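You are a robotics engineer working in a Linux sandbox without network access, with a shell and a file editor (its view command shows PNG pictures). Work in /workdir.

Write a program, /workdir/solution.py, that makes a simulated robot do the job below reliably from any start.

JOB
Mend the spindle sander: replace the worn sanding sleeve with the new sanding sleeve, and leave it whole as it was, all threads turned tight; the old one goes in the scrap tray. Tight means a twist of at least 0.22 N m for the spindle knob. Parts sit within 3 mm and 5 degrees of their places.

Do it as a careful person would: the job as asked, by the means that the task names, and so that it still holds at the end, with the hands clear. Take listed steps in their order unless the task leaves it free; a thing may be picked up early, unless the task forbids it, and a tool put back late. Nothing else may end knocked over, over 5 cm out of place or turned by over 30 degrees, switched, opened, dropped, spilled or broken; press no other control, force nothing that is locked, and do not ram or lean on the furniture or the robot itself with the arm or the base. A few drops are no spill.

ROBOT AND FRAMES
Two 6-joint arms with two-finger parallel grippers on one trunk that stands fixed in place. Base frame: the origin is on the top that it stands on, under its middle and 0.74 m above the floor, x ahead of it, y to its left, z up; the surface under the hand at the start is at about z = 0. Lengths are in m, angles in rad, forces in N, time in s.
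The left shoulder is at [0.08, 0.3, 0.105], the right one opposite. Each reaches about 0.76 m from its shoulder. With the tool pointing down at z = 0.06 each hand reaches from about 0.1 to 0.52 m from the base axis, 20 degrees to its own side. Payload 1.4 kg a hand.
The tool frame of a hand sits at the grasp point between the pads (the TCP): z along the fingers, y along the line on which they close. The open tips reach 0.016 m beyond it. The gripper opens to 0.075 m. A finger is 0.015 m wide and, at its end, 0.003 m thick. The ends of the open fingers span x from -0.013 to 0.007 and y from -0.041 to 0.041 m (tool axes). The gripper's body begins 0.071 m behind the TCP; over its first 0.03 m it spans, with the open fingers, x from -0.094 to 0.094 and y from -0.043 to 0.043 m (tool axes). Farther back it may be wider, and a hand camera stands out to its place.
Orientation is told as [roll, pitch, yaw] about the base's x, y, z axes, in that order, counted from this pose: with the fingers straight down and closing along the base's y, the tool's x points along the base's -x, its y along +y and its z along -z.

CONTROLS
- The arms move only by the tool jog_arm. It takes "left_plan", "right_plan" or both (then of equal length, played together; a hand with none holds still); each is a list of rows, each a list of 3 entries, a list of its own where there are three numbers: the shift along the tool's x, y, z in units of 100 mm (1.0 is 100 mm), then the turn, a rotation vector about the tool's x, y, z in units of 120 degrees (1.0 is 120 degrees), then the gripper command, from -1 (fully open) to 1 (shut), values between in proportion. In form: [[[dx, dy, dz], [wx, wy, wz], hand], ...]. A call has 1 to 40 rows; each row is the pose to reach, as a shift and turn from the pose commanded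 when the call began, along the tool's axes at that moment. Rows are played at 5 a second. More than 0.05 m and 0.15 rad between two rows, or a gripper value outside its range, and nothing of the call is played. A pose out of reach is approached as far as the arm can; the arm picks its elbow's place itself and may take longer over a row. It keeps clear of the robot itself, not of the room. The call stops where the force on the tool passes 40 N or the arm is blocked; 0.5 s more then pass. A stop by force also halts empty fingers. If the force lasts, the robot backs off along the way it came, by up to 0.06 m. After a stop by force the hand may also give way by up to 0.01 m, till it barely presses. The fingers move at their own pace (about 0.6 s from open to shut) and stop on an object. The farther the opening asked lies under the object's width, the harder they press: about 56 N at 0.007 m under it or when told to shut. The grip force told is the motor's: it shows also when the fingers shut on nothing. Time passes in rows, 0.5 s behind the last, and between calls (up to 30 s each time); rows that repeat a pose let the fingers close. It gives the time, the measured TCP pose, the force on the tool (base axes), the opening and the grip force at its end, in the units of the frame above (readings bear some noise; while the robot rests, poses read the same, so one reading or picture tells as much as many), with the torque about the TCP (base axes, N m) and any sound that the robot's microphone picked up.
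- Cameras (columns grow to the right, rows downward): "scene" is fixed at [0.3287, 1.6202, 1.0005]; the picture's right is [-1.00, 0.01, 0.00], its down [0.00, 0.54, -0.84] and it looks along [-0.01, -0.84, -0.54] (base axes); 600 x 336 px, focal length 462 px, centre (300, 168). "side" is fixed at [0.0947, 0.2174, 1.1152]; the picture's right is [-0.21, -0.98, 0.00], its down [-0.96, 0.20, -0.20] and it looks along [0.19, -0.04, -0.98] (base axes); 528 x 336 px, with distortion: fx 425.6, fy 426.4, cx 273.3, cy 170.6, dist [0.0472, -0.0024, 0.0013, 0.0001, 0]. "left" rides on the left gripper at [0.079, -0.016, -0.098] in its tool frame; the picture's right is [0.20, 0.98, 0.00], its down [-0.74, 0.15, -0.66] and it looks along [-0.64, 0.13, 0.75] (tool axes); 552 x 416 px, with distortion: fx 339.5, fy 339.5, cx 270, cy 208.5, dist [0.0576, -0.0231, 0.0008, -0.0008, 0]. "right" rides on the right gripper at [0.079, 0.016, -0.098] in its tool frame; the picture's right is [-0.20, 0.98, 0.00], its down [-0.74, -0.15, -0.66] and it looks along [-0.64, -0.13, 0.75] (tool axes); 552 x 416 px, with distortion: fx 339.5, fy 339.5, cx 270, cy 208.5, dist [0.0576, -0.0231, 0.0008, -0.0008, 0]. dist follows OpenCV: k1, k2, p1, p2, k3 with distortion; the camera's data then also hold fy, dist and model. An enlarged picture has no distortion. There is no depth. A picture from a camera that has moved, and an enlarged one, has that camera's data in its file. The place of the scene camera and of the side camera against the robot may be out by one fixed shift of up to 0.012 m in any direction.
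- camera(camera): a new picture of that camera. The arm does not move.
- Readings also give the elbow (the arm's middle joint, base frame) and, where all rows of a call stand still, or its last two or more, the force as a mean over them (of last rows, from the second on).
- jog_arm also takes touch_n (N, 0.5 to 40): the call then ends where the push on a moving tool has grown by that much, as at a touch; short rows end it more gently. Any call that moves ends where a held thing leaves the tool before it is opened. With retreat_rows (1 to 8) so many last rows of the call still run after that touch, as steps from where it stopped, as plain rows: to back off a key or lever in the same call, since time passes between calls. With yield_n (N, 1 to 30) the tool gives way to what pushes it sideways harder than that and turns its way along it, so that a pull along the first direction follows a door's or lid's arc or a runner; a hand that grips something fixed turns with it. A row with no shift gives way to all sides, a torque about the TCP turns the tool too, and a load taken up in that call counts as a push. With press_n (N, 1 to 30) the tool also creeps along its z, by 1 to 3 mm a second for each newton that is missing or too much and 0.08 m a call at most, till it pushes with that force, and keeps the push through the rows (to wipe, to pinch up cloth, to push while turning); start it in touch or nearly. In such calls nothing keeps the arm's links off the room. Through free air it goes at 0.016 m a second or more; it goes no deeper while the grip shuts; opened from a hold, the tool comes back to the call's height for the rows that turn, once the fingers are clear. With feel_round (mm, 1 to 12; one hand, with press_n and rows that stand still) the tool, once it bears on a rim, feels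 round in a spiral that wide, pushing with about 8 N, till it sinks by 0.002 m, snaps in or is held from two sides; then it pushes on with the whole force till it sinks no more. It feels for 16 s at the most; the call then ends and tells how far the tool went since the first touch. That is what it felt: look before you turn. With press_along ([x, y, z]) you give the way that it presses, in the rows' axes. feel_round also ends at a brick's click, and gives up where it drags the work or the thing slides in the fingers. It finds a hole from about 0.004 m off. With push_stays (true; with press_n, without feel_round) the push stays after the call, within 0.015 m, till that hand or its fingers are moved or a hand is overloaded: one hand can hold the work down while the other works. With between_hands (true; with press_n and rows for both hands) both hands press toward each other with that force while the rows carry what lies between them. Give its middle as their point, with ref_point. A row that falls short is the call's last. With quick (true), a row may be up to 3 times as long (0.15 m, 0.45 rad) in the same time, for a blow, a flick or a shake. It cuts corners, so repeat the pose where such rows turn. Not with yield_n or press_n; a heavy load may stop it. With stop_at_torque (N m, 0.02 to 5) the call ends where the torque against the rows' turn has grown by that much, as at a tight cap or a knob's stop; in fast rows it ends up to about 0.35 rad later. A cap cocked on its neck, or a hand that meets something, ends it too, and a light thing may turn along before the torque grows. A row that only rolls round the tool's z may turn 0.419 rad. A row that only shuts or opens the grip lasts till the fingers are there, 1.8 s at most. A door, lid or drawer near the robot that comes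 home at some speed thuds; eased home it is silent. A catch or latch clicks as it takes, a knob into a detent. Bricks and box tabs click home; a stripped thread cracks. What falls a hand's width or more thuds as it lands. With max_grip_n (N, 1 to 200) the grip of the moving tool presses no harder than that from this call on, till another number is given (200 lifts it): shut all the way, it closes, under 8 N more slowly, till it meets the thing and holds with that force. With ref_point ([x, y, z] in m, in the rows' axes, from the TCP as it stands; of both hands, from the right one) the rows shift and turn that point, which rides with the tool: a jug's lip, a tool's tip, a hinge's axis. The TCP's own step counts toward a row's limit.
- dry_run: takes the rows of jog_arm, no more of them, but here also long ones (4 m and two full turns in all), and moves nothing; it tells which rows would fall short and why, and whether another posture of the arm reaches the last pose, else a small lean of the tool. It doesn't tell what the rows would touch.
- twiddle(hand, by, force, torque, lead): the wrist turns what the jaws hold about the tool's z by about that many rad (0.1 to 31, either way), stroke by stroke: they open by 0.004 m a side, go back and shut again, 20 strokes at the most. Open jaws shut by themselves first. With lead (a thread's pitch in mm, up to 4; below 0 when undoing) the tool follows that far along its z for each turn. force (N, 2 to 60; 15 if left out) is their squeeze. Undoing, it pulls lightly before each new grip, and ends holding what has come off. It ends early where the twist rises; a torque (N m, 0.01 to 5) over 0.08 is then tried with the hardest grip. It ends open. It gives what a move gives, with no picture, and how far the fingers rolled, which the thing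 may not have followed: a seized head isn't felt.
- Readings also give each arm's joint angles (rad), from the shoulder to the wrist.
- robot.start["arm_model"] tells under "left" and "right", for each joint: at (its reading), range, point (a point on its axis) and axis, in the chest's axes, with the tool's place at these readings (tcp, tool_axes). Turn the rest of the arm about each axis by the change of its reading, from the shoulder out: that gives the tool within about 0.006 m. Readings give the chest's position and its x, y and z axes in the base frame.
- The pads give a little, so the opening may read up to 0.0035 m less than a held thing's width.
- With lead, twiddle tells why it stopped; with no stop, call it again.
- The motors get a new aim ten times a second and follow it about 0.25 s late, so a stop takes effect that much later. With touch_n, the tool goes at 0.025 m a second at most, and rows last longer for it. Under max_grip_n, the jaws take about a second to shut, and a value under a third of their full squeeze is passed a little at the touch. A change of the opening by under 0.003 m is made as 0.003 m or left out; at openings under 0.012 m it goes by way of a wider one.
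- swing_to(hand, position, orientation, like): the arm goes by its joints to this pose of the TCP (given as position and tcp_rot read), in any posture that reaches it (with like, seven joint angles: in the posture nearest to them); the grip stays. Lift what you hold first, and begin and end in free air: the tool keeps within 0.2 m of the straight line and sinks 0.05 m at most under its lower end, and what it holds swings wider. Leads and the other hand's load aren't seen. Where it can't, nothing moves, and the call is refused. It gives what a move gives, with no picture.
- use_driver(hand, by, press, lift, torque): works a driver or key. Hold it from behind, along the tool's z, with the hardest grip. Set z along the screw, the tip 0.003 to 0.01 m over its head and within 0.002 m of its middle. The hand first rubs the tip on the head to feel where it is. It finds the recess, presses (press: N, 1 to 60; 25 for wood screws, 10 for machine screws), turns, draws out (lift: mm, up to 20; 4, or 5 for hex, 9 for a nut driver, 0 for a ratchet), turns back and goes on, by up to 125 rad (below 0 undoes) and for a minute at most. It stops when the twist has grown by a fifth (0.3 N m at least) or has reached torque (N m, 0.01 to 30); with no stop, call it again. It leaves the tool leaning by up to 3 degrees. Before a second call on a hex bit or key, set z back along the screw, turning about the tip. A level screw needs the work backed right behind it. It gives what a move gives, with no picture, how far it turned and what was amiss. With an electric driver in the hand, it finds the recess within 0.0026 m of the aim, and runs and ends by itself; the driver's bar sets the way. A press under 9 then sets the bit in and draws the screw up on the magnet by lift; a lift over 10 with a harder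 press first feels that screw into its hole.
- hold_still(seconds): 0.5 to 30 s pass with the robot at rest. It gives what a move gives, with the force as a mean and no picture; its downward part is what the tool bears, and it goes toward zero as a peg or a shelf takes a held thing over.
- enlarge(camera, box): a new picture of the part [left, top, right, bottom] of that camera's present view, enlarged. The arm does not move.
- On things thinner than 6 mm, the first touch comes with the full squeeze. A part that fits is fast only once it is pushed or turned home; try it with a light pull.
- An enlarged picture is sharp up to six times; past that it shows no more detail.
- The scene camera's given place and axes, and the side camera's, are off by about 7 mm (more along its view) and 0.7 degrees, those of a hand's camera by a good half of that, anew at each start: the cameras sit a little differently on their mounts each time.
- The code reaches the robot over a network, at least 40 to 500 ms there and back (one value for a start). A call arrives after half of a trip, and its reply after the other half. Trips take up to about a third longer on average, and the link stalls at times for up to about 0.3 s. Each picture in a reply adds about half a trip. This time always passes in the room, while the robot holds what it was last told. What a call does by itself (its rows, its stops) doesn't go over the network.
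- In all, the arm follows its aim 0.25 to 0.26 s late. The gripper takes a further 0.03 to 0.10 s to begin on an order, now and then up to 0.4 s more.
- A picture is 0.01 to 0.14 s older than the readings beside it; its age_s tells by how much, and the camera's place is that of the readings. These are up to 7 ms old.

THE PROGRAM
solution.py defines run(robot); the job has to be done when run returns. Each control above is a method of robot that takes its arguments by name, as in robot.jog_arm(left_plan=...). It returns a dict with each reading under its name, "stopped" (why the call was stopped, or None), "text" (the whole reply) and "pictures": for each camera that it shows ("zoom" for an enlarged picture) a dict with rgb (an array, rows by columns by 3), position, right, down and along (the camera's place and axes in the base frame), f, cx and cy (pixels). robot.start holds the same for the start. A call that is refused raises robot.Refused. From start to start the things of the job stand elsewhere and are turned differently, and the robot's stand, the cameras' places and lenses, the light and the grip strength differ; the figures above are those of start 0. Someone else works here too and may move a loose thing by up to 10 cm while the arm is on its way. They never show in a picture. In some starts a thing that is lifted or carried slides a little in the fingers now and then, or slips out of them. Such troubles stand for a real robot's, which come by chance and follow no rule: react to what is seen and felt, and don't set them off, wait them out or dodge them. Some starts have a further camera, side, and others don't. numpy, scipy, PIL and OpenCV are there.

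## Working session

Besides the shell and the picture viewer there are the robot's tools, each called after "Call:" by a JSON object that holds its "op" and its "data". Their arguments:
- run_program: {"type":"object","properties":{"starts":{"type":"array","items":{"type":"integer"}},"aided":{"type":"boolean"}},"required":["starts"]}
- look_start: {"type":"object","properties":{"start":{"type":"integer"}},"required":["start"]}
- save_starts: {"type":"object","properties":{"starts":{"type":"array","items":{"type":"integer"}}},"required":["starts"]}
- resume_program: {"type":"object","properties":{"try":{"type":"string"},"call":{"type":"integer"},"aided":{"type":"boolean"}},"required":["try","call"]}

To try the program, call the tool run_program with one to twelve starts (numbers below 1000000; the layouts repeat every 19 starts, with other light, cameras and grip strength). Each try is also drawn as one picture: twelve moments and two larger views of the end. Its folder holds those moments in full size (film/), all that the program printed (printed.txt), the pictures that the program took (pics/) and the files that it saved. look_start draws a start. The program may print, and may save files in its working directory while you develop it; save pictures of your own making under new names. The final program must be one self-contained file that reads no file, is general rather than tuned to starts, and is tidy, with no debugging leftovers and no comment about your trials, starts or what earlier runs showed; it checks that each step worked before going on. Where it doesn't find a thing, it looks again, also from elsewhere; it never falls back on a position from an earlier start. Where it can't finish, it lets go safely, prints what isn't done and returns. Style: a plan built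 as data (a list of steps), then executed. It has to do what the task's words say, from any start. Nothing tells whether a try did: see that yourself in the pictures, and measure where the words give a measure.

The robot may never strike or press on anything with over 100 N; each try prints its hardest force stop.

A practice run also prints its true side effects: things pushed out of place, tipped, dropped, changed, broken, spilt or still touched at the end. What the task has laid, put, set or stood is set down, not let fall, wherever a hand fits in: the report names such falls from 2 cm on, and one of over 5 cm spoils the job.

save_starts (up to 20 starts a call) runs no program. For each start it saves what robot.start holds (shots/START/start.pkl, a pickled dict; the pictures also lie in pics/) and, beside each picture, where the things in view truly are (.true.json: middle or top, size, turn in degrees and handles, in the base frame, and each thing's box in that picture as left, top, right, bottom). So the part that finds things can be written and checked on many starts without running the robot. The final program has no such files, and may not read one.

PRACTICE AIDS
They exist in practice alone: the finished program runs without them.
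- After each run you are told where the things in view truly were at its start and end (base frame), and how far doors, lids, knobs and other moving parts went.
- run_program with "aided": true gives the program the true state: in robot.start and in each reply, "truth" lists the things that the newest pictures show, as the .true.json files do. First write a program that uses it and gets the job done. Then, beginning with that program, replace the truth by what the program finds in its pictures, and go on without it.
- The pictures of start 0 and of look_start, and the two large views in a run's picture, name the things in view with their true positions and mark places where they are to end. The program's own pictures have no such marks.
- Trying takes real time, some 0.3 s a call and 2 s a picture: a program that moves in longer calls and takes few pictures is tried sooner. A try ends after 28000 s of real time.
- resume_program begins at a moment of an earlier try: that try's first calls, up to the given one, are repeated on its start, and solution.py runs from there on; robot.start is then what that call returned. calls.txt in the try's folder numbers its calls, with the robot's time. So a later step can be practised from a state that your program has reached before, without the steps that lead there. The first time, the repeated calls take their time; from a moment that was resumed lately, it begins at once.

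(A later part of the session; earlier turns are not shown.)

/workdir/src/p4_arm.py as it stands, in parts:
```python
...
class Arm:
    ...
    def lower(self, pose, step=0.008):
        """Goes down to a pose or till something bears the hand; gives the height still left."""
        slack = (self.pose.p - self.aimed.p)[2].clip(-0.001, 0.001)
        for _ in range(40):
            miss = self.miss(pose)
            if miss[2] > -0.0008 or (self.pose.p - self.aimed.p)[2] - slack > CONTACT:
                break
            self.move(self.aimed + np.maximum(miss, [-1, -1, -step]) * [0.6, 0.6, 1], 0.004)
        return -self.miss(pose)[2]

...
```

```bash
cd /workdir; cat dev/harness.py | head -120; for s in 201 23 25; do echo == $s; grep -n -i -A14 "insert" runs/040_start$s/debug.txt | sed -n 1,70p | cut -c1-200; done
```

```text
# ---- dev harness
import pickle, time as _time, traceback, sys as _sys
np.set_printoptions(precision=4, suppress=True, linewidth=220)
import builtins as _b
_dbg = []
def dbg(*a):
    _dbg.append(' '.join(map(str, a)))
    if VERBOSE: _b.print(*a)
def print(*a, **k):
    _dbg.append(' '.join(map(str, a)))
    if VERBOSE or not (_dbg[-1].startswith('Done') or DROP and 'slipped' in _dbg[-1]): _b.print(*a)
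    if STOP and _dbg[-1] == 'Done: ' + STOP: raise KeyError('stopped early')
class Logged:
    def __init__(s, robot, replay=None, upto=0, live=True):
        s.r = robot; s.live = live
        s.Refused = robot.Refused if robot else RuntimeError
        s.old = pickle.load(open(f'/workdir/runs/{replay}/log.pkl', 'rb')) if replay else None
        s.upto = upto
        s.start = s.old[0][2] if s.old else robot.start
        if NOSIDE: s.start = dict(s.start, pictures={k: v for k, v in s.start['pictures'].items() if k != 'side'})
        s.log = [('start', {}, s.start)]; s.truth = {}; s.keep(s.start); s.fits = []
    def keep(s, r):
        s.fresh = {t['name']: t for t in r.get('truth', []) if 'centre' in t}
        s.truth.update(s.fresh)
    def __getattr__(s, n):
        def f(**k):
            i = len(s.log)
            if s.old and i <= s.upto:
                on, ok, r = s.old[i]
                assert on == n, (i, on, n)
            else:
                if not s.live: raise SystemExit
                r = getattr(s.r, n)(**k)
            s.log.append((n, k, r))
            if n == 'camera': s.keep(r)
            if r.get('stopped'): dbg('      STOP', i, r['stopped'])
            for l in r['text'].split('\n'):
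                if 'sound' in l or 'heard' in l: print('      SOUND', i, l)
            return r
        return f
NAMES = {'new sleeve': 'new sanding sleeve', 'worn sleeve': 'worn sanding sleeve', 'washer': 'spindle washer', 'knob': 'spindle knob', 'scrap tray': 'scrap tray'}
def instrument(bot):
    def N(): return len(bot.log) - 1
    J = {}
    def after(cls, name, show):
        f = getattr(cls, name)
        def g(*a, **k):
            r = f(*a, **k)
            try: show(r, *a)
            except Exception as e: dbg('HOOK', name, repr(e))
            return r
        setattr(cls, name, g)
    def before(cls, name, show):
        f = getattr(cls, name)
        def g(*a, **k):
            show(*a); return f(*a, **k)
        setattr(cls, name, g)
    def mm(v): return np.round(np.asarray(v) * 1e3, 1)
    def site():
        t = [t for t in bot.start.get('truth', []) if t['name'] in ('spindle knob', 'spindle washer', 'worn sanding sleeve')]
        if not t or J['job'].sander.pose is None: return None
        T = Pose(np.array(t[0]['centre']) * FLAT, turn(np.radians(t[0]['yaw'] + 90) * Z))
        return J['job'].sander.pose @ T.inverse()
    def err(thing, pose):
        t = bot.fresh.get(NAMES.get(thing.name)); W = site()
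        if not t or not W or pose is None: return ''
        c = pose.place(getattr(thing, 'height', 0.04) / 2 * Z)
        return f"err {mm(c - W.place(np.array(t['centre'])))} yaw {t['yaw']} truetilt {t['tilt']} z {t['foot_top_z']}"
    def showfit(tag, thing, f, pose=None):
        pose = pose or f.pose
        if pose is not None: dbg(f'   [{N()}] {tag} {thing.name} share {f.share:.2f} n {f.count} at {mm(pose.p)} tilt {np.degrees(np.arccos(min(1, abs(pose.R[2, 2])))):.1f} {err(thing, pose)}')
        else: dbg(f'   [{N()}] {tag} {thing.name} nothing')
    after(Job, '__init__', lambda r, j, *a: (J.update(job=j), setattr(bot, 'job', j)))
    def rec(r, thing, view, *a):
        bot.fits.append((N(), thing.name, view.pose.p, view.pose.R, r.pose.p, r.pose.R, r.share, r.count))
    after(Thing, 'tinted', rec)
    after(Part, 'fit', lambda r, th, view, *a: norm(view.pose.p) < 0.14 and rec(r, th, view))
    after(Job, 'search', lambda f, j, th, *a: showfit('search', th, f))
    after(Job, 'fit_on_spindle', lambda f, j, th, *a: showfit('spindle', th, f))
    def hold(r, j, arm):
        b = max([f for f in bot.fits if f[0] == N()], key=lambda f: f[6])
        showfit(f'hold {mm(arm.hold.p)}', arm.load, Fit(arm.pose @ arm.hold, b[7], b[6]))
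    after(Job, 'measure_hold', hold)
    def learn(arm, pose):
        c = arm.pose.change_to(pose); dbg(f'   [{N()}] sight {arm.name} n {J.get("n")} {mm(c[:3])} {np.degrees(c[3:]).round(2)}')
    before(Arm, 'learn', learn)
    after(View, 'snap', lambda f, v, model, *a: J.update(n=f.count))
    after(Arm, 'lower', lambda r, a, *k: dbg(f'   [{N()}] lower left {r*1e3:.1f} lag {mm(a.pose.p - a.aimed.p)} miss {mm(a.miss(k[0]))}'))
    after(Arm, 'close_on', lambda r, a, p: dbg(f'   [{N()}] closed {a.name} on {p.name} {a.opening}'))
    after(Arm, 'settle', lambda r, a, p, *k: dbg(f'   [{N()}] settled {mm(a.miss(p))}'))
    after(Job, 'stroke', lambda r, j, a, *k: dbg(f'   [{N()}] stroke roll {a.roll(a.pose):.2f} z {a.pose.p[2]:.4f} w {a.opening}'))
    after(Job, 'comes_off', lambda r, j, a: dbg(f'   [{N()}] comes off {r}'))
    after(Arm, 'twist', lambda r, a: dbg(f'   [{N()}] twist {r} roll {a.roll(a.pose):.2f} w {a.opening}'))
    def plan(r, j, part, *a):
        if r: arm, start, grip, end = r[:4]; dbg(f'   [{N()}] plan {part.name} {arm.name} grip {mm(grip.p)} tilt {np.degrees(np.arccos(-grip.R[2,2])):.0f} from {mm(start.p)} roll {arm.roll(start @ grip):.2f} to {mm(end.p)} roll {arm.roll(end @ grip):.2f}')
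        else: dbg(f'   [{N()}] plan {part.name}: none')
    after(Job, 'plan', plan)
def inject(bot):
    seed = int(abs(bot.start['left_position'][0] * 1e4 + bot.start['right_position'][2] * 1e7)) + DROP.get('seed', 0)
    rng = np.random.default_rng(seed); other = DROP['others'][seed % len(DROP['others'])]
    todo = list(DROP['all']) + list(other); S = dict(left=None, carry=False); print('drops', todo)
    close_on, play = Arm.close_on, Arm.play
    def closed(arm, part):
        close_on(arm, part)
        key = part.name[:3] + ('<' if bot.job.on_spindle(part.pose.p) else '>')
        S.update(key=key, left=int(rng.integers(1, 11 if part.name[0] in 'wk' and part.name[1] != 'o' else 14)) if key in todo else None)
    def played(arm, path, **o):
        if arm.load and S['carry'] and S['left'] is not None and bot.old is None or (arm.load and S['carry'] and S['left'] is not None and len(bot.log) > bot.upto):
            if len(path) < S['left']: S['left'] -= len(path)
            else:
                k = S['left']; S['left'] = None; todo.remove(S['key'])
                path = (list(path) + [path[-1]] * 6)[:k + 1]; path += [path[-1]] * 7
                rows = arm.rows(path); r = list(rows.values())[0]
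                for row in r[k - 1:k + 3]: row[2] = 1 - 2 * min(arm.load.width + 0.016, OPEN) / OPEN
                bot.jog_arm(**rows); arm.aim = path[-1]; dbg('      DROP', S['key'], k); path = path[-1:] * 2
        return play(arm, path, **o)
    def carrying(f):
        def g(*a):
== 201
== 23
== 25
```

```bash
cd /workdir; for s in 201 23 25; do echo == $s; sed -n '/Done: put the new sleeve/,/Done: put the washer/p' runs/040_start$s/debug.txt | grep -v sight | cut -c1-200; done
```

```text
== 201
Done: put the new sleeve on the drum
   [285] plan washer left grip [ 0.  0. 13.] tilt 0 from [306.2 261.5  13.7] roll 0.01 to [271.2 161.2  59. ] roll 0.07
   [296] lower left 2.6 lag [1.  0.5 6.9] miss [ 0.1 -0.3 -2.6]
   [299] closed left on washer 0.0456
   [304] hold [ 1.6 -0.2 14.6] washer share 0.84 n 64 at [270.4 162.8 119.2] tilt 2.1 err [-0.8  0.5  1.3] yaw -90.0 truetilt 1 z [0.118, 0.123]
   [305] settled [ 0.1 -0.2 -1. ]
   [308] settled [-0.1 -0.3 -0.3]
   [311] lower left 12.2 lag [ 1.7 -0.2  5.5] miss [ -1.1   0.1 -12.2]
   [314] hold [ 0.8  0.  15.6] washer share 0.87 n 64 at [272.2 160.4 119.6] tilt 0.6 err [-0.   0.2 -0.3] yaw -89.0 truetilt 1 z [0.119, 0.124]
   [315] settled [ 0.2 -0.  -0.1]
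   [317] settled [ 0.  -0.2 -0.2]
   [323] lower left -0.9 lag [ 0.8 -0.3  0.8] miss [-0.3 -0.2  0.9]
   [324] lower left 5.0 lag [ 0.6 -0.3  5.8] miss [ 0.1 -0.1 -5. ]
   [328] spindle washer share 0.82 n 64 at [270.8 161.3  59.4] tilt 0.1 err [-0.5  0.1  0.5] yaw -89.0 truetilt 0 z [0.059, 0.063]
Done: put the washer back
== 23
Done: put the new sleeve on the drum
   [286] plan washer left grip [ 0.  0. 13.] tilt 0 from [319.7 261.9  13.5] roll 0.08 to [278.  165.4  59. ] roll 0.13
   [296] lower left 3.2 lag [ 0.3 -0.7  6.3] miss [ 0.6 -0.1 -3.2]
   [299] closed left on washer 0.0447
   [304] hold [ 0.5 -0.  15.6] washer share 0.80 n 54 at [276.2 164.9 123.4] tilt 0.8 err [0.2 0.4 0.5] yaw -111.0 truetilt 1 z [0.123, 0.128]
   [308] settled [ 0.3 -1.2  0.6]
   [311] settled [-0.2 -0.3 -0. ]
   [315] lower left 11.2 lag [ 2.6 -1.8  7.3] miss [ -0.8   1.1 -11.2]
   [318] hold [ 0.5  0.  15.6] washer share 0.85 n 57 at [278.6 165.8 122.4] tilt 0.0 err [-0.4  0.5  0.5] yaw -111.0 truetilt 0 z [0.122, 0.127]
   [320] settled [-0.1 -0.2 -0.1]
   [326] settled [-0.3  0.3  0.4]
   [332] lower left -0.0 lag [ 0.4 -1.2  2. ] miss [-0.3  0.2  0. ]
   [333] lower left 4.3 lag [ 0.3 -1.1  6.3] miss [-0.  -0.  -4.3]
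   [337] spindle washer share 0.80 n 64 at [278.1 166.   58.6] tilt 0.0 err [ 0.1 -0.4 -0.3] yaw -111.0 truetilt 0 z [0.059, 0.063]
Done: put the washer back
== 25
Done: put the new sleeve on the drum
   [290] plan washer right grip [ 0.  0. 13.] tilt 0 from [235.9 -36.9  13.7] roll -0.12 to [ 272.7 -134.6   59. ] roll 0.08
   [301] lower left 2.6 lag [-0.1  1.4  7.4] miss [-0.3 -0.7 -2.6]
   [304] closed right on washer 0.0451
   [309] hold [ 1.   0.1 16. ] washer share 0.82 n 65 at [ 270.8 -131.3  121.8] tilt 0.8 err [-0.7 -0.6 -0.1] yaw -82.0 truetilt 0 z [0.122, 0.126]
   [311] settled [ 0.7 -0.5 -0. ]
   [316] settled [ 0.1 -0.4  0.4]
   [319] lower left 11.8 lag [-0.4  2.1  4.9] miss [ -0.8  -0.4 -11.8]
   [322] hold [ 0.8  0.  16.3] washer share 0.84 n 67 at [ 271.7 -134.   119.3] tilt 0.3 err [ 0.1 -0.3 -0.6] yaw -82.0 truetilt 0 z [0.12, 0.124]
   [325] settled [0.7 0.7 0.3]
   [332] settled [-0.1 -0.   0.8]
   [338] lower left -0.0 lag [-0.2  1.7  0.8] miss [-0.2 -0.   0. ]
   [339] lower left 4.7 lag [-0.7  2.6  5.4] miss [ 0.5 -1.  -4.7]
   [343] spindle washer share 0.81 n 63 at [ 272.3 -135.8   59.3] tilt 0.0 err [-0.5 -0.2  0.4] yaw -82.0 truetilt 0 z [0.059, 0.063]
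Done: put the washer back
```

```bash
cd /workdir; sed -i 's/slack = (self.pose.p - self.aimed.p)\[2\].clip(-0.001, 0.001)/slack = (self.pose.p - self.aimed.p)[2].clip(0, 0.001)/' src/p4_arm.py; grep -n "slack" src/p4_arm.py; ./mk.sh final; awk 'length>120' solution.py; python -m py_compile solution.py && echo ok; cp solution.py dev/final_041.py; cat src/p1_geometry.py src/p2_vision.py src/p3_things.py
```

```text
256:        slack = (self.pose.p - self.aimed.p)[2].clip(0, 0.001)
259:            if miss[2] > -0.0008 or (self.pose.p - self.aimed.p)[2] - slack > CONTACT:
ok
"""Mend the spindle sander: swap the worn sanding sleeve for the new one.

The fixed cameras give the rough layout. The sander's plate, seen by the hand cameras, is the
reference for all fine work, and it is also the place where parts are parked and handed over.
"""
import copy
from collections import namedtuple
from itertools import islice, product

import cv2
import numpy as np
from numpy import pi
from numpy.linalg import norm
from scipy.optimize import lsq_linear
from scipy.spatial.transform import Rotation

# ------------------------------------------------------------------------------ geometry

X, Y, Z = np.eye(3)
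FLAT = X + Y
DOWN = np.diag([-1.0, 1.0, -1.0])


def turn(vector):
    return Rotation.from_rotvec(vector).as_matrix()


def turn_of(matrix):
    return Rotation.from_matrix(matrix).as_rotvec()


def squared_up(matrix):
    u, _, v = np.linalg.svd(matrix)
    return u @ v


def unit(vectors):
    return vectors / (norm(vectors, axis=-1, keepdims=True) + 1e-12)


def dot(a, b):
    return np.sum(a * b, axis=-1)


def wrap(angle, period=2 * pi):
    return (angle + period / 2) % period - period / 2


def bearing(vector):
    return np.arctan2(vector[1], vector[0])


def heading(angle):
    return np.array([np.cos(angle), np.sin(angle), 0])


def apart(a, b):
    """Distance as seen from above."""
    return norm((a - b) * FLAT, axis=-1)


def tool_axes(yaw, tilt=0.0):
    """Fingers down, turned by yaw, with their tips swung forward by tilt."""
    return turn(yaw * Z) @ turn(-tilt * Y) @ DOWN


def grid(halves, step):
    """Points that fill a box round the origin."""
    spans = [np.arange(-(half // step), half // step + 1) * step for half in halves]
    return np.stack(np.meshgrid(*spans), -1).reshape(-1, 3)


class Pose:
    def __init__(self, p=(0, 0, 0), R=np.eye(3)):
        self.p, self.R = np.array(p, float), R

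    def __matmul__(self, other):
        return Pose(self.place(other.p), self.R @ other.R)

    def __add__(self, shift):
        return Pose(self.p + shift, self.R)

    def inverse(self):
        return Pose(-self.p @ self.R, self.R.T)

    def place(self, points):
        return points @ self.R.T + self.p

    def turned(self, vector, pivot):
        R = turn(vector)
        return Pose(pivot + R @ (self.p - pivot), R @ self.R)

    def nudged(self, change, pivot=None):
        return self.turned(change[3:], self.p if pivot is None else pivot) + change[:3]

    def change_to(self, other):
        return np.r_[other.p - self.p, turn_of(other.R @ self.R.T)]

    def angle_to(self, other):
        return norm(self.change_to(other)[3:])

    def at_height(self, z):
        return Pose(self.p * FLAT + z * Z, self.R)

    def upright(self):
        return Pose(self.p, turn(bearing(self.R[:, 0]) * Z))


def swept(pose, angle, step=pi / 12):
    """The pose turned about the z axis, in small steps up to that angle."""
    return [Pose(R=turn(yaw * Z)) @ pose for yaw in np.arange(0, angle - 0.01, step)]


def robust_fit(misses, x, spread, noise, outlier=1):
    """A few Gauss-Newton steps that keep x near its spread and ignore misses of many times the noise."""
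    for _ in range(3):
        r = misses(x)
        J = np.stack([(misses(x + 1e-4 * step) - r) / 1e-4 for step in np.diag(spread)], 1)
        weight = 1 / (1 + (r / noise / outlier) ** 2) ** 2 / noise ** 2
        normal = J.T @ (J * weight[:, None]) + np.eye(len(x))
        x = x - spread * np.linalg.solve(normal, J.T @ (weight * r) + x / spread)
    return x


# ------------------------------------------------------------------------------ pictures

# How an edge shows: weights of red, green and blue (inside less outside), and of any change.
RED = np.array([1, -1, 0, 0.0])
YELLOW = np.array([0.5, 0.5, -1, 0])
GREY = np.array([-1, 0, 1, 0.0])
GREEN = np.array([-1, 0.5, 0, 0])
LIGHT = np.array([1, 1, 1, 0]) / 3
ANY = np.array([0, 0, 0, 0.58])

Edges = namedtuple("Edges", "points along outward look")
Fit = namedtuple("Fit", "pose count share")


def joined(groups):
    return Edges(*map(np.concatenate, zip(*groups)))


def chosen(edges, which):
    return Edges(*(column[which] for column in edges))


def thinned(edges, count):
    return chosen(edges, slice(None, None, len(edges.points) // count + 1))


def best_fit(fits):
    return max(fits, key=lambda fit: fit.share, default=Fit(None, 0, 0))


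def contrast(change, look):
    return dot(change, look[..., :3]) + look[..., 3] * norm(change, axis=-1)


def mean_seen(table):
    """The mean of each row's known values; a row with few of them counts for less."""
    return np.nansum(table, 1) / np.maximum(np.isfinite(table).sum(1), 0.6 * table.shape[1] + 1e-9)


class View:
    """A picture with its camera. Pixels that show nothing of use are NaN."""

    def __init__(self, picture):
        self.image = picture["rgb"].astype(np.float32)
        axes = np.c_[picture["right"], picture["down"], picture["along"]]
        self.pose = Pose(picture["position"], squared_up(axes))
        self.focal = np.array([picture["f"], picture.get("fy", picture["f"])])
        self.centre = np.array([picture["cx"], picture["cy"]]) - 0.5
        self.distortion = np.array(picture.get("dist", np.zeros(5)), float)
        self.size = np.array(self.image.shape[1::-1])
        self.light = np.log(np.median(self.image[::4, ::4, 1]) + 8)
        self.maps = {}

    def seen_from(self, pose):
        view = copy.copy(self)
        view.pose = pose
        return view

    def pixels(self, points):
        d = (points - self.pose.p) @ self.pose.R
        x, y = (np.clip(d[..., i] / np.maximum(d[..., 2], 1e-3), -1.6, 1.6) for i in (0, 1))
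        k1, k2, p1, p2, k3 = self.distortion
        r = np.minimum(x * x + y * y, 1.5)
        u = x * k + 2 * p1 * x * y + p2 * (r + 2 * x * x)
        v = y * k + 2 * p2 * x * y + p1 * (r + 2 * y * y)
        return np.stack([u, v], -1) * self.focal + self.centre

    def colours(self, pixels):
        """Interpolated colours at a table (rows, columns, 2) of pixels."""
        return cv2.remap(self.image, pixels.astype(np.float32), None, cv2.INTER_LINEAR,
                         borderMode=cv2.BORDER_CONSTANT, borderValue=(np.nan,) * 3)

    def tones(self, points):
        """Logarithms of the colours at any number of points, which exposure only shifts."""
        pixels = self.pixels(points).reshape(-1, 2)
        table = np.resize(pixels, (len(pixels) // 1000 + 1, 1000, 2))
        colours = self.colours(table).reshape(-1, 3)[:len(pixels)]
        return np.log(colours + 8).reshape(points.shape)

    def blank(self, points):
        """Hides what lies within the hull of these points."""
        hull = cv2.convexHull(np.round(self.pixels(points)).astype(np.int32))
        cv2.fillConvexPoly(self.image, hull, (np.nan,) * 3)
        cv2.polylines(self.image, [hull], True, (np.nan,) * 3, 5)

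    def eye(self, pose):
        """Where the camera is in a thing's frame."""
        return pose.inverse().place(self.pose.p)

    def pixel_size(self, point):
        return norm(point - self.pose.p) / self.focal[0]

    def ridges(self, slack):
        """For eight directions, how clearly a sharp edge runs that way within so many pixels, from 0 to 1."""
        if not self.maps:
            dy, dx = np.nan_to_num(np.gradient(cv2.GaussianBlur(self.image, (5, 5), 1.0), axis=(0, 1)))
            slopes = [norm(dy * c - dx * s, axis=2) for c, s, _ in ring(1.0, 16)[:8].astype(np.float32)]
            grain = np.median(slopes[0][slopes[0] > 0])
            self.maps["sharp"] = [np.clip((slope - cv2.GaussianBlur(slope, (0, 0), 2.5)) / grain - 0.3, 0, 1)
                                  * np.clip(2 - 4 * slopes[i - 4] / (slope + 1e-6), 0, 1)
                                  for i, slope in enumerate(slopes)]
        if slack not in self.maps:
            disc = cv2.getStructuringElement(cv2.MORPH_ELLIPSE, (2 * slack + 1,) * 2)
            maps = [cv2.dilate(sharp, disc) + 0 * self.image[..., 0] for sharp in self.maps["sharp"]]
            self.maps[slack] = np.pad(maps, ((0, 0), (1, 1), (1, 1)), constant_values=np.nan)
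        return self.maps[slack]

    def edge_scores(self, edges, pose, shifts, slack=1):
        """How well sharp edges of the picture follow a model's, for each of many shifts of the model."""
        points = pose.place(edges.points) + shifts[:, None]
        at = self.pixels(points)
        along = self.pixels(points + 1e-4 * edges.along @ pose.R.T) - at
        column, row = np.clip(np.rint(at) + 1, 0, self.size + 1).astype(int).T
        return mean_seen(self.ridges(slack)[np.rint(bearing(along.T) * 8 / pi).astype(int) % 8, row, column].T)

    def colour_scores(self, edges, pose, shifts, band):
        """How well the colours on the two sides of an outline suit it, for each of many shifts."""
        inside, outside = (self.tones(pose.place(edges.points + side * edges.outward) + shifts[:, None])
                           for side in (-band, band))
        return mean_seen(np.clip(contrast(inside - outside, edges.look), -0.5, 1))

    def find_edges(self, pose, edges, reach):
        """Looks across each edge: where it is, its normal and whether it was found."""
        at = self.pixels(pose.place(edges.points))
        along = unit(self.pixels(pose.place(edges.points + 1e-4 * edges.along)) - at)
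        normal = along[:, ::-1] * [-1, 1]
        outward = self.pixels(pose.place(edges.points + 1e-4 * edges.outward)) - at
        normal *= np.sign(dot(normal, outward))[:, None]
        offsets = np.arange(-reach - 2, reach + 2.01, 0.5)
        line = at[:, None] + offsets[:, None] * normal[:, None]
        profile = sum(self.colours(line + side * along[:, None]) for side in (-1, 0, 1)) / 3
        step = contrast(profile[:, :-4] - profile[:, 4:], edges.look[:, None])
        offsets, rows = offsets[2:-2], np.arange(len(at))
        visible = np.isfinite(step[:, len(offsets) // 2])
        step = np.nan_to_num(step)
        best = np.argmax((step * np.exp(-0.5 * (offsets / reach) ** 2))[:, 1:-1], 1) + 1
        for _ in range(2):
            best += (step[rows, best + 1] > step[rows, best]) * 1 - (step[rows, best - 1] > step[rows, best])
            best = np.clip(best, 1, len(offsets) - 2)
        before, peak, after = (step[rows, best + i] for i in (-1, 0, 1))
        bend = np.minimum(before - 2 * peak + after, -1e-6)
        offset = offsets[best] + 0.25 * np.clip((before - after) / bend, -1, 1)
        found = visible & (peak > 4) & (peak >= before) & (peak >= after)
        return at + offset[:, None] * normal, normal, found

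    def snap(self, model, pose, spread, reaches, pivot=None):
        """Moves a model, whose edges depend on the eye's place, onto the picture's edges."""
        change = np.zeros(6)
        for reach in reaches:
            now = pose.nudged(change, pivot)
            edges = model(self.eye(now))
            at, normal, found = self.find_edges(now, edges, reach)
            at, normal, points = at[found], normal[found], edges.points[found]

            def misses(x):
                return dot(self.pixels(pose.nudged(x, pivot).place(points)) - at, normal)

            change = robust_fit(misses, change, np.array(spread), reach / 3)
        count, pose = int(np.sum(abs(misses(change)) < reaches[-1] / 3.5)), pose.nudged(change, pivot)
        return Fit(pose, count, self.edge_scores(edges, pose, np.zeros((1, 3)))[0])


# ------------------------------------------------------------------------------ shapes

def ring(radius, count, z=0.0):
    """Points round the z axis; the radius may be a function of the angle."""
    angle = np.arange(count) * 2 * pi / count
    radius = radius(angle) if callable(radius) else radius
    return np.c_[radius * np.cos(angle), radius * np.sin(angle), np.full(count, z)]


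def oblong(half, count):
    """A rectangle with rounded corners."""
    return ring(lambda angle: norm([np.cos(angle) / half[0], np.sin(angle) / half[1]], 20, 0) ** -1, count)


def circle_edges(centre, radius, count, look):
    outward = ring(1.0, count)
    return Edges(centre + radius * outward, np.cross(Z, outward), outward, np.tile(look, (count, 1)))


def line_edges(a, b, outward, count, look):
    a, b = np.array(a), np.array(b)
    points = np.linspace(a, b, count + 2)[1:-1]
    return Edges(points, *(np.tile(v, (count, 1)) for v in (unit(b - a), outward, look)))


class Solid:
    """Upright prisms, each (outline, bottom, top), as edge points between two faces."""

    def __init__(self, *prisms):
        rows = []
        for outline, bottom, top in prisms:
            ahead = unit(np.roll(outline, -1, 0) - outline)
            behind = np.roll(ahead, 1, 0)
            along, up = unit(ahead + behind), np.tile(Z, (len(outline), 1))
            side = np.cross(along, Z)
            rows += [(outline + top * Z, along, side, up), (outline + bottom * Z, along, side, -up)]
            levels = int(np.clip((top - bottom) / np.median(norm(np.diff(outline, axis=0), axis=1)), 1, 12))
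            for z in bottom + (np.arange(levels) + 0.5) / levels * (top - bottom):
                rows.append((outline + z * Z, up, np.cross(ahead, Z), np.cross(behind, Z)))
        self.prisms = prisms
        self.points, self.along, *self.faces = map(np.concatenate, zip(*rows))
        self.outward = unit(sum(self.faces))

    def contains(self, points):
        inside = np.zeros(points.shape[:-1], bool)
        angle = np.arctan2(points[..., 1], points[..., 0])
        for outline, bottom, top in self.prisms:
            radius = np.interp(angle, bearing(outline.T), norm(outline, axis=1), period=2 * pi)
            inside |= (apart(points, 0) < radius) & (bottom < points[..., 2]) & (points[..., 2] < top)
        return inside

    def outline(self, eye, look):
        """The edges that stand against the background."""
        edges = Edges(self.points, self.along, self.outward, np.tile(look, (len(self.points), 1)))
        first, second = (dot(face, eye - self.points) > 0 for face in self.faces)
        edges = chosen(edges, first != second)
        sight = unit(eye - edges.points)
        across = unit(np.cross(edges.along, sight))
        across *= np.sign(dot(across, edges.outward))[:, None]
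        steps = np.linspace(-0.04, 0.04, 41)[:, None, None]
        covered = self.contains(edges.points + 0.0006 * across + steps * sight).any(0)
        return chosen(edges._replace(outward=across), ~covered)


# ------------------------------------------------------------------------------ things

PLATE_TOP, PLATE_HALF = 0.014, (0.0659, 0.1359)
DRUM_TOP, ROD_TOP = 0.059, 0.073
TRAY_FLOOR, TRAY_RIM, TRAY_HALF = 0.004, 0.04, (0.0825, 0.0675)
PITCH = 0.00125


def plate_edges(eye):
    """The red ring, green label, screws and rim of the sander's plate, round the spindle's foot."""
    top = PLATE_TOP * Z
    label = np.array([[-0.038, 0.05, 0], [-0.012, 0.05, 0], [-0.012, 0.12, 0], [-0.038, 0.12, 0]]) + top
    groups = [circle_edges(top, 0.042, 72, RED)]
    groups += [line_edges(label[i], label[(i + 1) % 4], outward, count, GREEN)
               for i, (outward, count) in enumerate([(-Y, 6), (X, 14), (Y, 6), (-X, 14)])]
    groups += [circle_edges(top + [x, y, 0], 0.0048, 12, LIGHT)
               for x, y in product((-0.0541, 0.0541), (-0.1243, 0.1243))]
    for outward, along in ((X, Y), (-X, Y), (Y, X), (-Y, X)):
        out, length = (abs(axis[:2] @ PLATE_HALF) for axis in (outward, along))
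        rims = [(out, PLATE_TOP), (out + 0.0041, 0.0064), (out + 0.0041, 0.001)]
        out, z = max(rims, key=lambda rim: (rim[0] - eye @ outward) / (eye[2] - rim[1]))
        middle = out * outward + z * Z
        groups.append(line_edges(middle - length * along, middle + length * along, outward,
                                 round(length * 300), GREY))
    return joined(groups)


class Thing:
    """Something to find. Its frame lies in the middle of its foot, z up its axis.

    Its look tells how it stands out. Its tint bounds the logarithms of red over green, of blue over
    green, and of green over the picture's usual green; pure is the share of its face that must keep to them.
    """
    step = 0.004            # of the search grid
    enough = 0.5            # the share of its edges that must show
    pose = None             # where it was last seen

    def __init__(self, name, look, tint, pure):
        self.name, self.look, self.tint, self.pure = name, look, tint, pure
        self.body = self.solid(48)

    def edges(self, eye):
        return self.body.outline(eye, self.look + 0.4 * ANY)

    def rests(self):
        """The ways it can lie on a level top, with its middle over the origin, each in all its turns."""
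        return [[Pose()]]

    def tinted(self, view, fit):
        """The fit, or none of it where the colours are wrong. With a perfect outline, any brightness will do."""
        edges = self.body.outline(view.eye(fit.pose), self.look)
        inside = [edges.points - depth * edges.outward for depth in (0.001, 0.003, 0.006)]
        tones = view.tones(fit.pose.place(np.concatenate(inside)))
        red, green, blue = tones[np.isfinite(tones[:, 0])].T
        tints, (low, high) = np.c_[red - green, blue - green, green - view.light], np.transpose(self.tint)
        right = np.all(((low < tints) & (tints < high))[:, :2 if fit.share > 0.9 else 3], axis=1)
        return fit if right.sum() > self.pure * max(len(right), 30) else fit._replace(share=0)

    def fit(self, view, pose, spread):
        """Fits it to the picture; the spread tells how far each of its six freedoms may be out."""
        pixels = max(spread[:3]) / view.pixel_size(pose.p)
        reaches = [reach for reach in (20, 13, 8, 5) if reach < 2 * pixels] + [3, 3]
        return view.snap(self.edges, pose, spread, reaches)

    def refine(self, view, pose):
        """Slides and turns it on its support till it fits. What lies aslant is freer, so its fit counts less."""
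        rise, lean, weight = (0.002, 0.01, 1) if abs(pose.R[2, 2]) > 0.99 else (0.004, 0.13, 0.9)
        fit = self.tinted(view, self.fit(view, pose, [self.step, self.step, rise, lean, lean, 0.15]))
        return fit._replace(share=weight * fit.share)

    def scores(self, view, rest, places, step):
        """How much each of some places close together looks as if it lay there."""
        middle = rest + places.mean(0)
        eye, pixel = view.eye(middle), view.pixel_size(middle.p)
        return (view.edge_scores(thinned(self.edges(eye), 48), rest, places, round(0.6 * step / pixel))
                + view.colour_scores(thinned(self.body.outline(eye, self.look), 20), rest, places, 0.6 * step) / 2)

    def candidates(self, view, rests, places, step):
        """Its likeliest poses, the best first."""
        patches = np.rint(3 * unit(places - view.pose.p)) @ [1, 10, 100]
        scores = np.zeros((len(rests), len(places)))
        for (row, rest), patch in product(enumerate(rests), set(patches)):
            scores[row, patches == patch] = self.scores(view, rest, places[patches == patch], step)
        while np.any(scores > 0):
            row, column = np.unravel_index(np.argmax(scores), scores.shape)
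            yield rests[row] + places[column]
            near = apart(places, places[column]) < 3 * step
            scores[:, near] -= 0.03
            scores[row, near] = -1

    def search(self, view, middle, half, level):
        """The best fit anywhere in a square; level gives the height of the support at a place, or NaN."""
        step = max(self.step, 2.5 * view.pixel_size(middle))
        places = middle * FLAT + grid((half + step / 2, half + step / 2, 0), step)
        places[:, 2] = level(places)
        places = places[np.all(abs(view.pixels(places) - view.size / 2) < view.size * 0.6, axis=1)]
        return best_fit(self.refine(view, pose) for i, rests in enumerate(self.rests())
                        for pose in islice(self.candidates(view, rests, places, step), 4 if i else 8))


class Sander(Thing):
    """Sought by the red ring on its plate."""
    radius, enough = 0.042, 0.45

    def solid(self, count):
        return Solid((ring(self.radius, count), PLATE_TOP - 0.001, PLATE_TOP))

    def edges(self, eye):
        return plate_edges(eye)

    def scores(self, view, rest, places, step):
        return view.colour_scores(circle_edges(PLATE_TOP * Z, self.radius, 24, RED), rest, places, 0.6 * step)

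    def refine(self, view, pose):
        plate = Solid((oblong(PLATE_HALF, 48), 0, PLATE_TOP))
        best = max((rest + pose.p for rest in swept(Pose(), pi, 0.05)), key=lambda pose: view.colour_scores(
            plate.outline(view.eye(pose), GREY), pose, np.zeros((1, 3)), 0.008)[0])
        return best_fit(self.tinted(view, self.fit(view, best @ end, [0.02, 0.02, 0.01, 0.06, 0.06, 0.1]))
                        for end in swept(Pose(), 2 * pi, pi))


class Tray(Thing):
    radius, step, enough = 0.1, 0.012, 0.4

    def solid(self, count):
        return Solid((oblong(TRAY_HALF, 2 * count), 0, TRAY_RIM))

    def rests(self):
        return [swept(Pose(), pi)]


class Part(Thing):
    """A part of the spindle. Its foot meets the spindle at the height mouth and goes down to seat.

    Each of its holds is a height over its foot, a tilt of the tool, how far beyond the TCP it is gripped
    and perhaps a roll of the tool. Its tilts are those at which it may come to lie.
    """
    grips_round = 24        # how many ways round its axis it offers the same grip
    reversible = True       # whether its two ends are alike
    steepest = pi           # the greatest tilt of the tool with which it is put on the spindle
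    leeway = 0.0            # how far the fingertips may reach below it when it is set down
    upset = False           # whether it may have tipped over
    fallen = False          # whether it came to its place by slipping out of the fingers

    def fit(self, view, pose, spread):
        """Tries all turns and shifts within the spread first, as shadows would lead a fit from afar astray."""
        shifts, rated = grid(spread[:3], 0.00099), []
        for change in grid(spread[3:], 0.12):
            start = pose.turned(change, self.middle(pose))
            scores = view.edge_scores(self.edges(view.eye(start)), start, shifts)
            start += shifts[np.argmax(scores - 0.04 * norm(shifts / spread[:3], axis=1))]
            fit = view.snap(self.edges, start, np.minimum(spread, np.repeat([0.002, 0.06], 3)), (4, 3, 3))
            rated.append((fit.share + fit.count / 200 - 0.1 * norm(change[:2] / spread[3:5]), fit))
        return max(rated, key=lambda pair: pair[0])[1]

    def lying(self):
        """How it can lie other than upright."""
        poses = [Pose(R=turn(tilt * Y)) for tilt in self.tilts]
        return [pose + -(self.middle(pose) * FLAT + self.span(pose)[0] * Z) for pose in poses]

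    def rests(self):
        standing = swept(Pose(), 2 * pi / self.grips_round)
        return [standing] + [swept(rest, 2 * pi) for rest in self.lying() if self.upset]

    def alike(self, pose):
        """Its other frames, which leave it just where it is."""
        ends = [pose] + [pose @ Pose(self.height * Z, DOWN)] * self.reversible
        return [end @ Pose(R=turn(2 * pi * i / self.grips_round * Z)) for end in ends for i in range(self.grips_round)]

    def middle(self, pose):
        return pose.place(self.height / 2 * Z)

    def span(self, pose):
        """The heights of its lowest and highest points."""
        heights = pose.place(self.body.points)[:, 2]
        return heights.min(), heights.max()

    def grip(self, height, tilt, bite, roll=0):
        """The tool's pose, in the part's frame, when it grips the part."""
        axes = tool_axes(0, tilt) @ turn(roll * Z)
        return Pose(height * Z - bite * axes[:, 2], axes)


class Sleeve(Part):
    radius, bore, height = 0.022, 0.0193, 0.0506
    mouth, seat = DRUM_TOP, 0.008
    width, force, enough = 0.0416, 15, 0.6
    holds = [*product((0.034, 0.052), (0, 0.2, 0.4, -0.3, 0.6, -0.5), [0]), (0.036, 0.9, 0), (0.036, -0.75, 0),
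             (height / 2, pi / 2, 0)]
    tilts = [pi / 2]

    def solid(self, count):
        return Solid((ring(self.radius, count), 0, self.height))

    def edges(self, eye):
        end = self.height * Z * (eye[2] > self.height / 2)
        rim = circle_edges(end, self.radius, 48, LIGHT)
        rim = chosen(rim, dot(rim.outward, eye - rim.points) > 0)
        opening = [rim, circle_edges(end, self.bore, 48, -LIGHT)] * (not 0 < eye[2] < self.height)
        return joined([self.body.outline(eye, ANY)] + opening)


class Washer(Part):
    radius, bore, height = 0.0234, 0.0044, 0.0042
    mouth, seat = ROD_TOP, DRUM_TOP
    width, force, enough = 0.045, 35, 0.57
    holds = [(0, 0, 0.006), *product([0], (0, 0.2, -0.2, 0.4), [0.013]),
             *product([0.002], (-0.4, -0.7, 0.7, -1.0, 1.0), [0.013])]
    tilts, steepest, leeway = [0.25, 0.55, 0.85, 1.15, 1.42], 0.6, 0.009

    def solid(self, count):
        return Solid((ring(self.radius, max(count, 20)), 0, self.height))

    def edges(self, eye):
        face = self.height * Z * (eye[2] > 0)
        rim = circle_edges(face, self.radius, 48, ANY)
        rim = chosen(rim, dot(rim.outward, eye - rim.points) > 0)
        return joined([self.body.outline(eye, ANY), rim, circle_edges(face, self.bore, 20, ANY)])

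    def scores(self, view, rest, places, step):
        """Not where it would be seen edge on, as it then looks like any straight line."""
        return super().scores(view, rest, places, step) * (abs(unit(view.pose.p - places) @ rest.R[:, 2]) > 0.35)

    def refine(self, view, pose):
        fit = super().refine(view, pose)
        return fit if abs(unit(view.eye(fit.pose))[2]) > 0.3 else fit._replace(share=0)


class Knob(Part):
    radius, hub, neck, height = 0.02, 0.009, 0.0164, 0.0265
    mouth, seat, tight = ROD_TOP, 0.07, 0.063
    width, force, enough = 0.031, 45, 0.5
    holds = [*product([0.022], (0, 0.2, 0.4, -0.3), [0]),
             *product([0.0215], (0.8, -0.8, 0.7, -0.7, -pi / 2, pi / 2, pi - 0.8, 0.8 - pi, pi), [0.007]),
             *product([height / 2], [pi / 2], [0.004], (pi / 2, -pi / 2))]
    tilts, steepest = [pi / 2, 1.12, pi], 0.17
    grips_round, reversible = 4, False

    def solid(self, count):
        star = ring(lambda angle: 0.0165 - 0.0032 * np.cos(4 * angle), max(count, 16))
        return Solid((star, self.neck, self.height), (ring(self.hub, count * 2 // 3), 0, self.neck))
```

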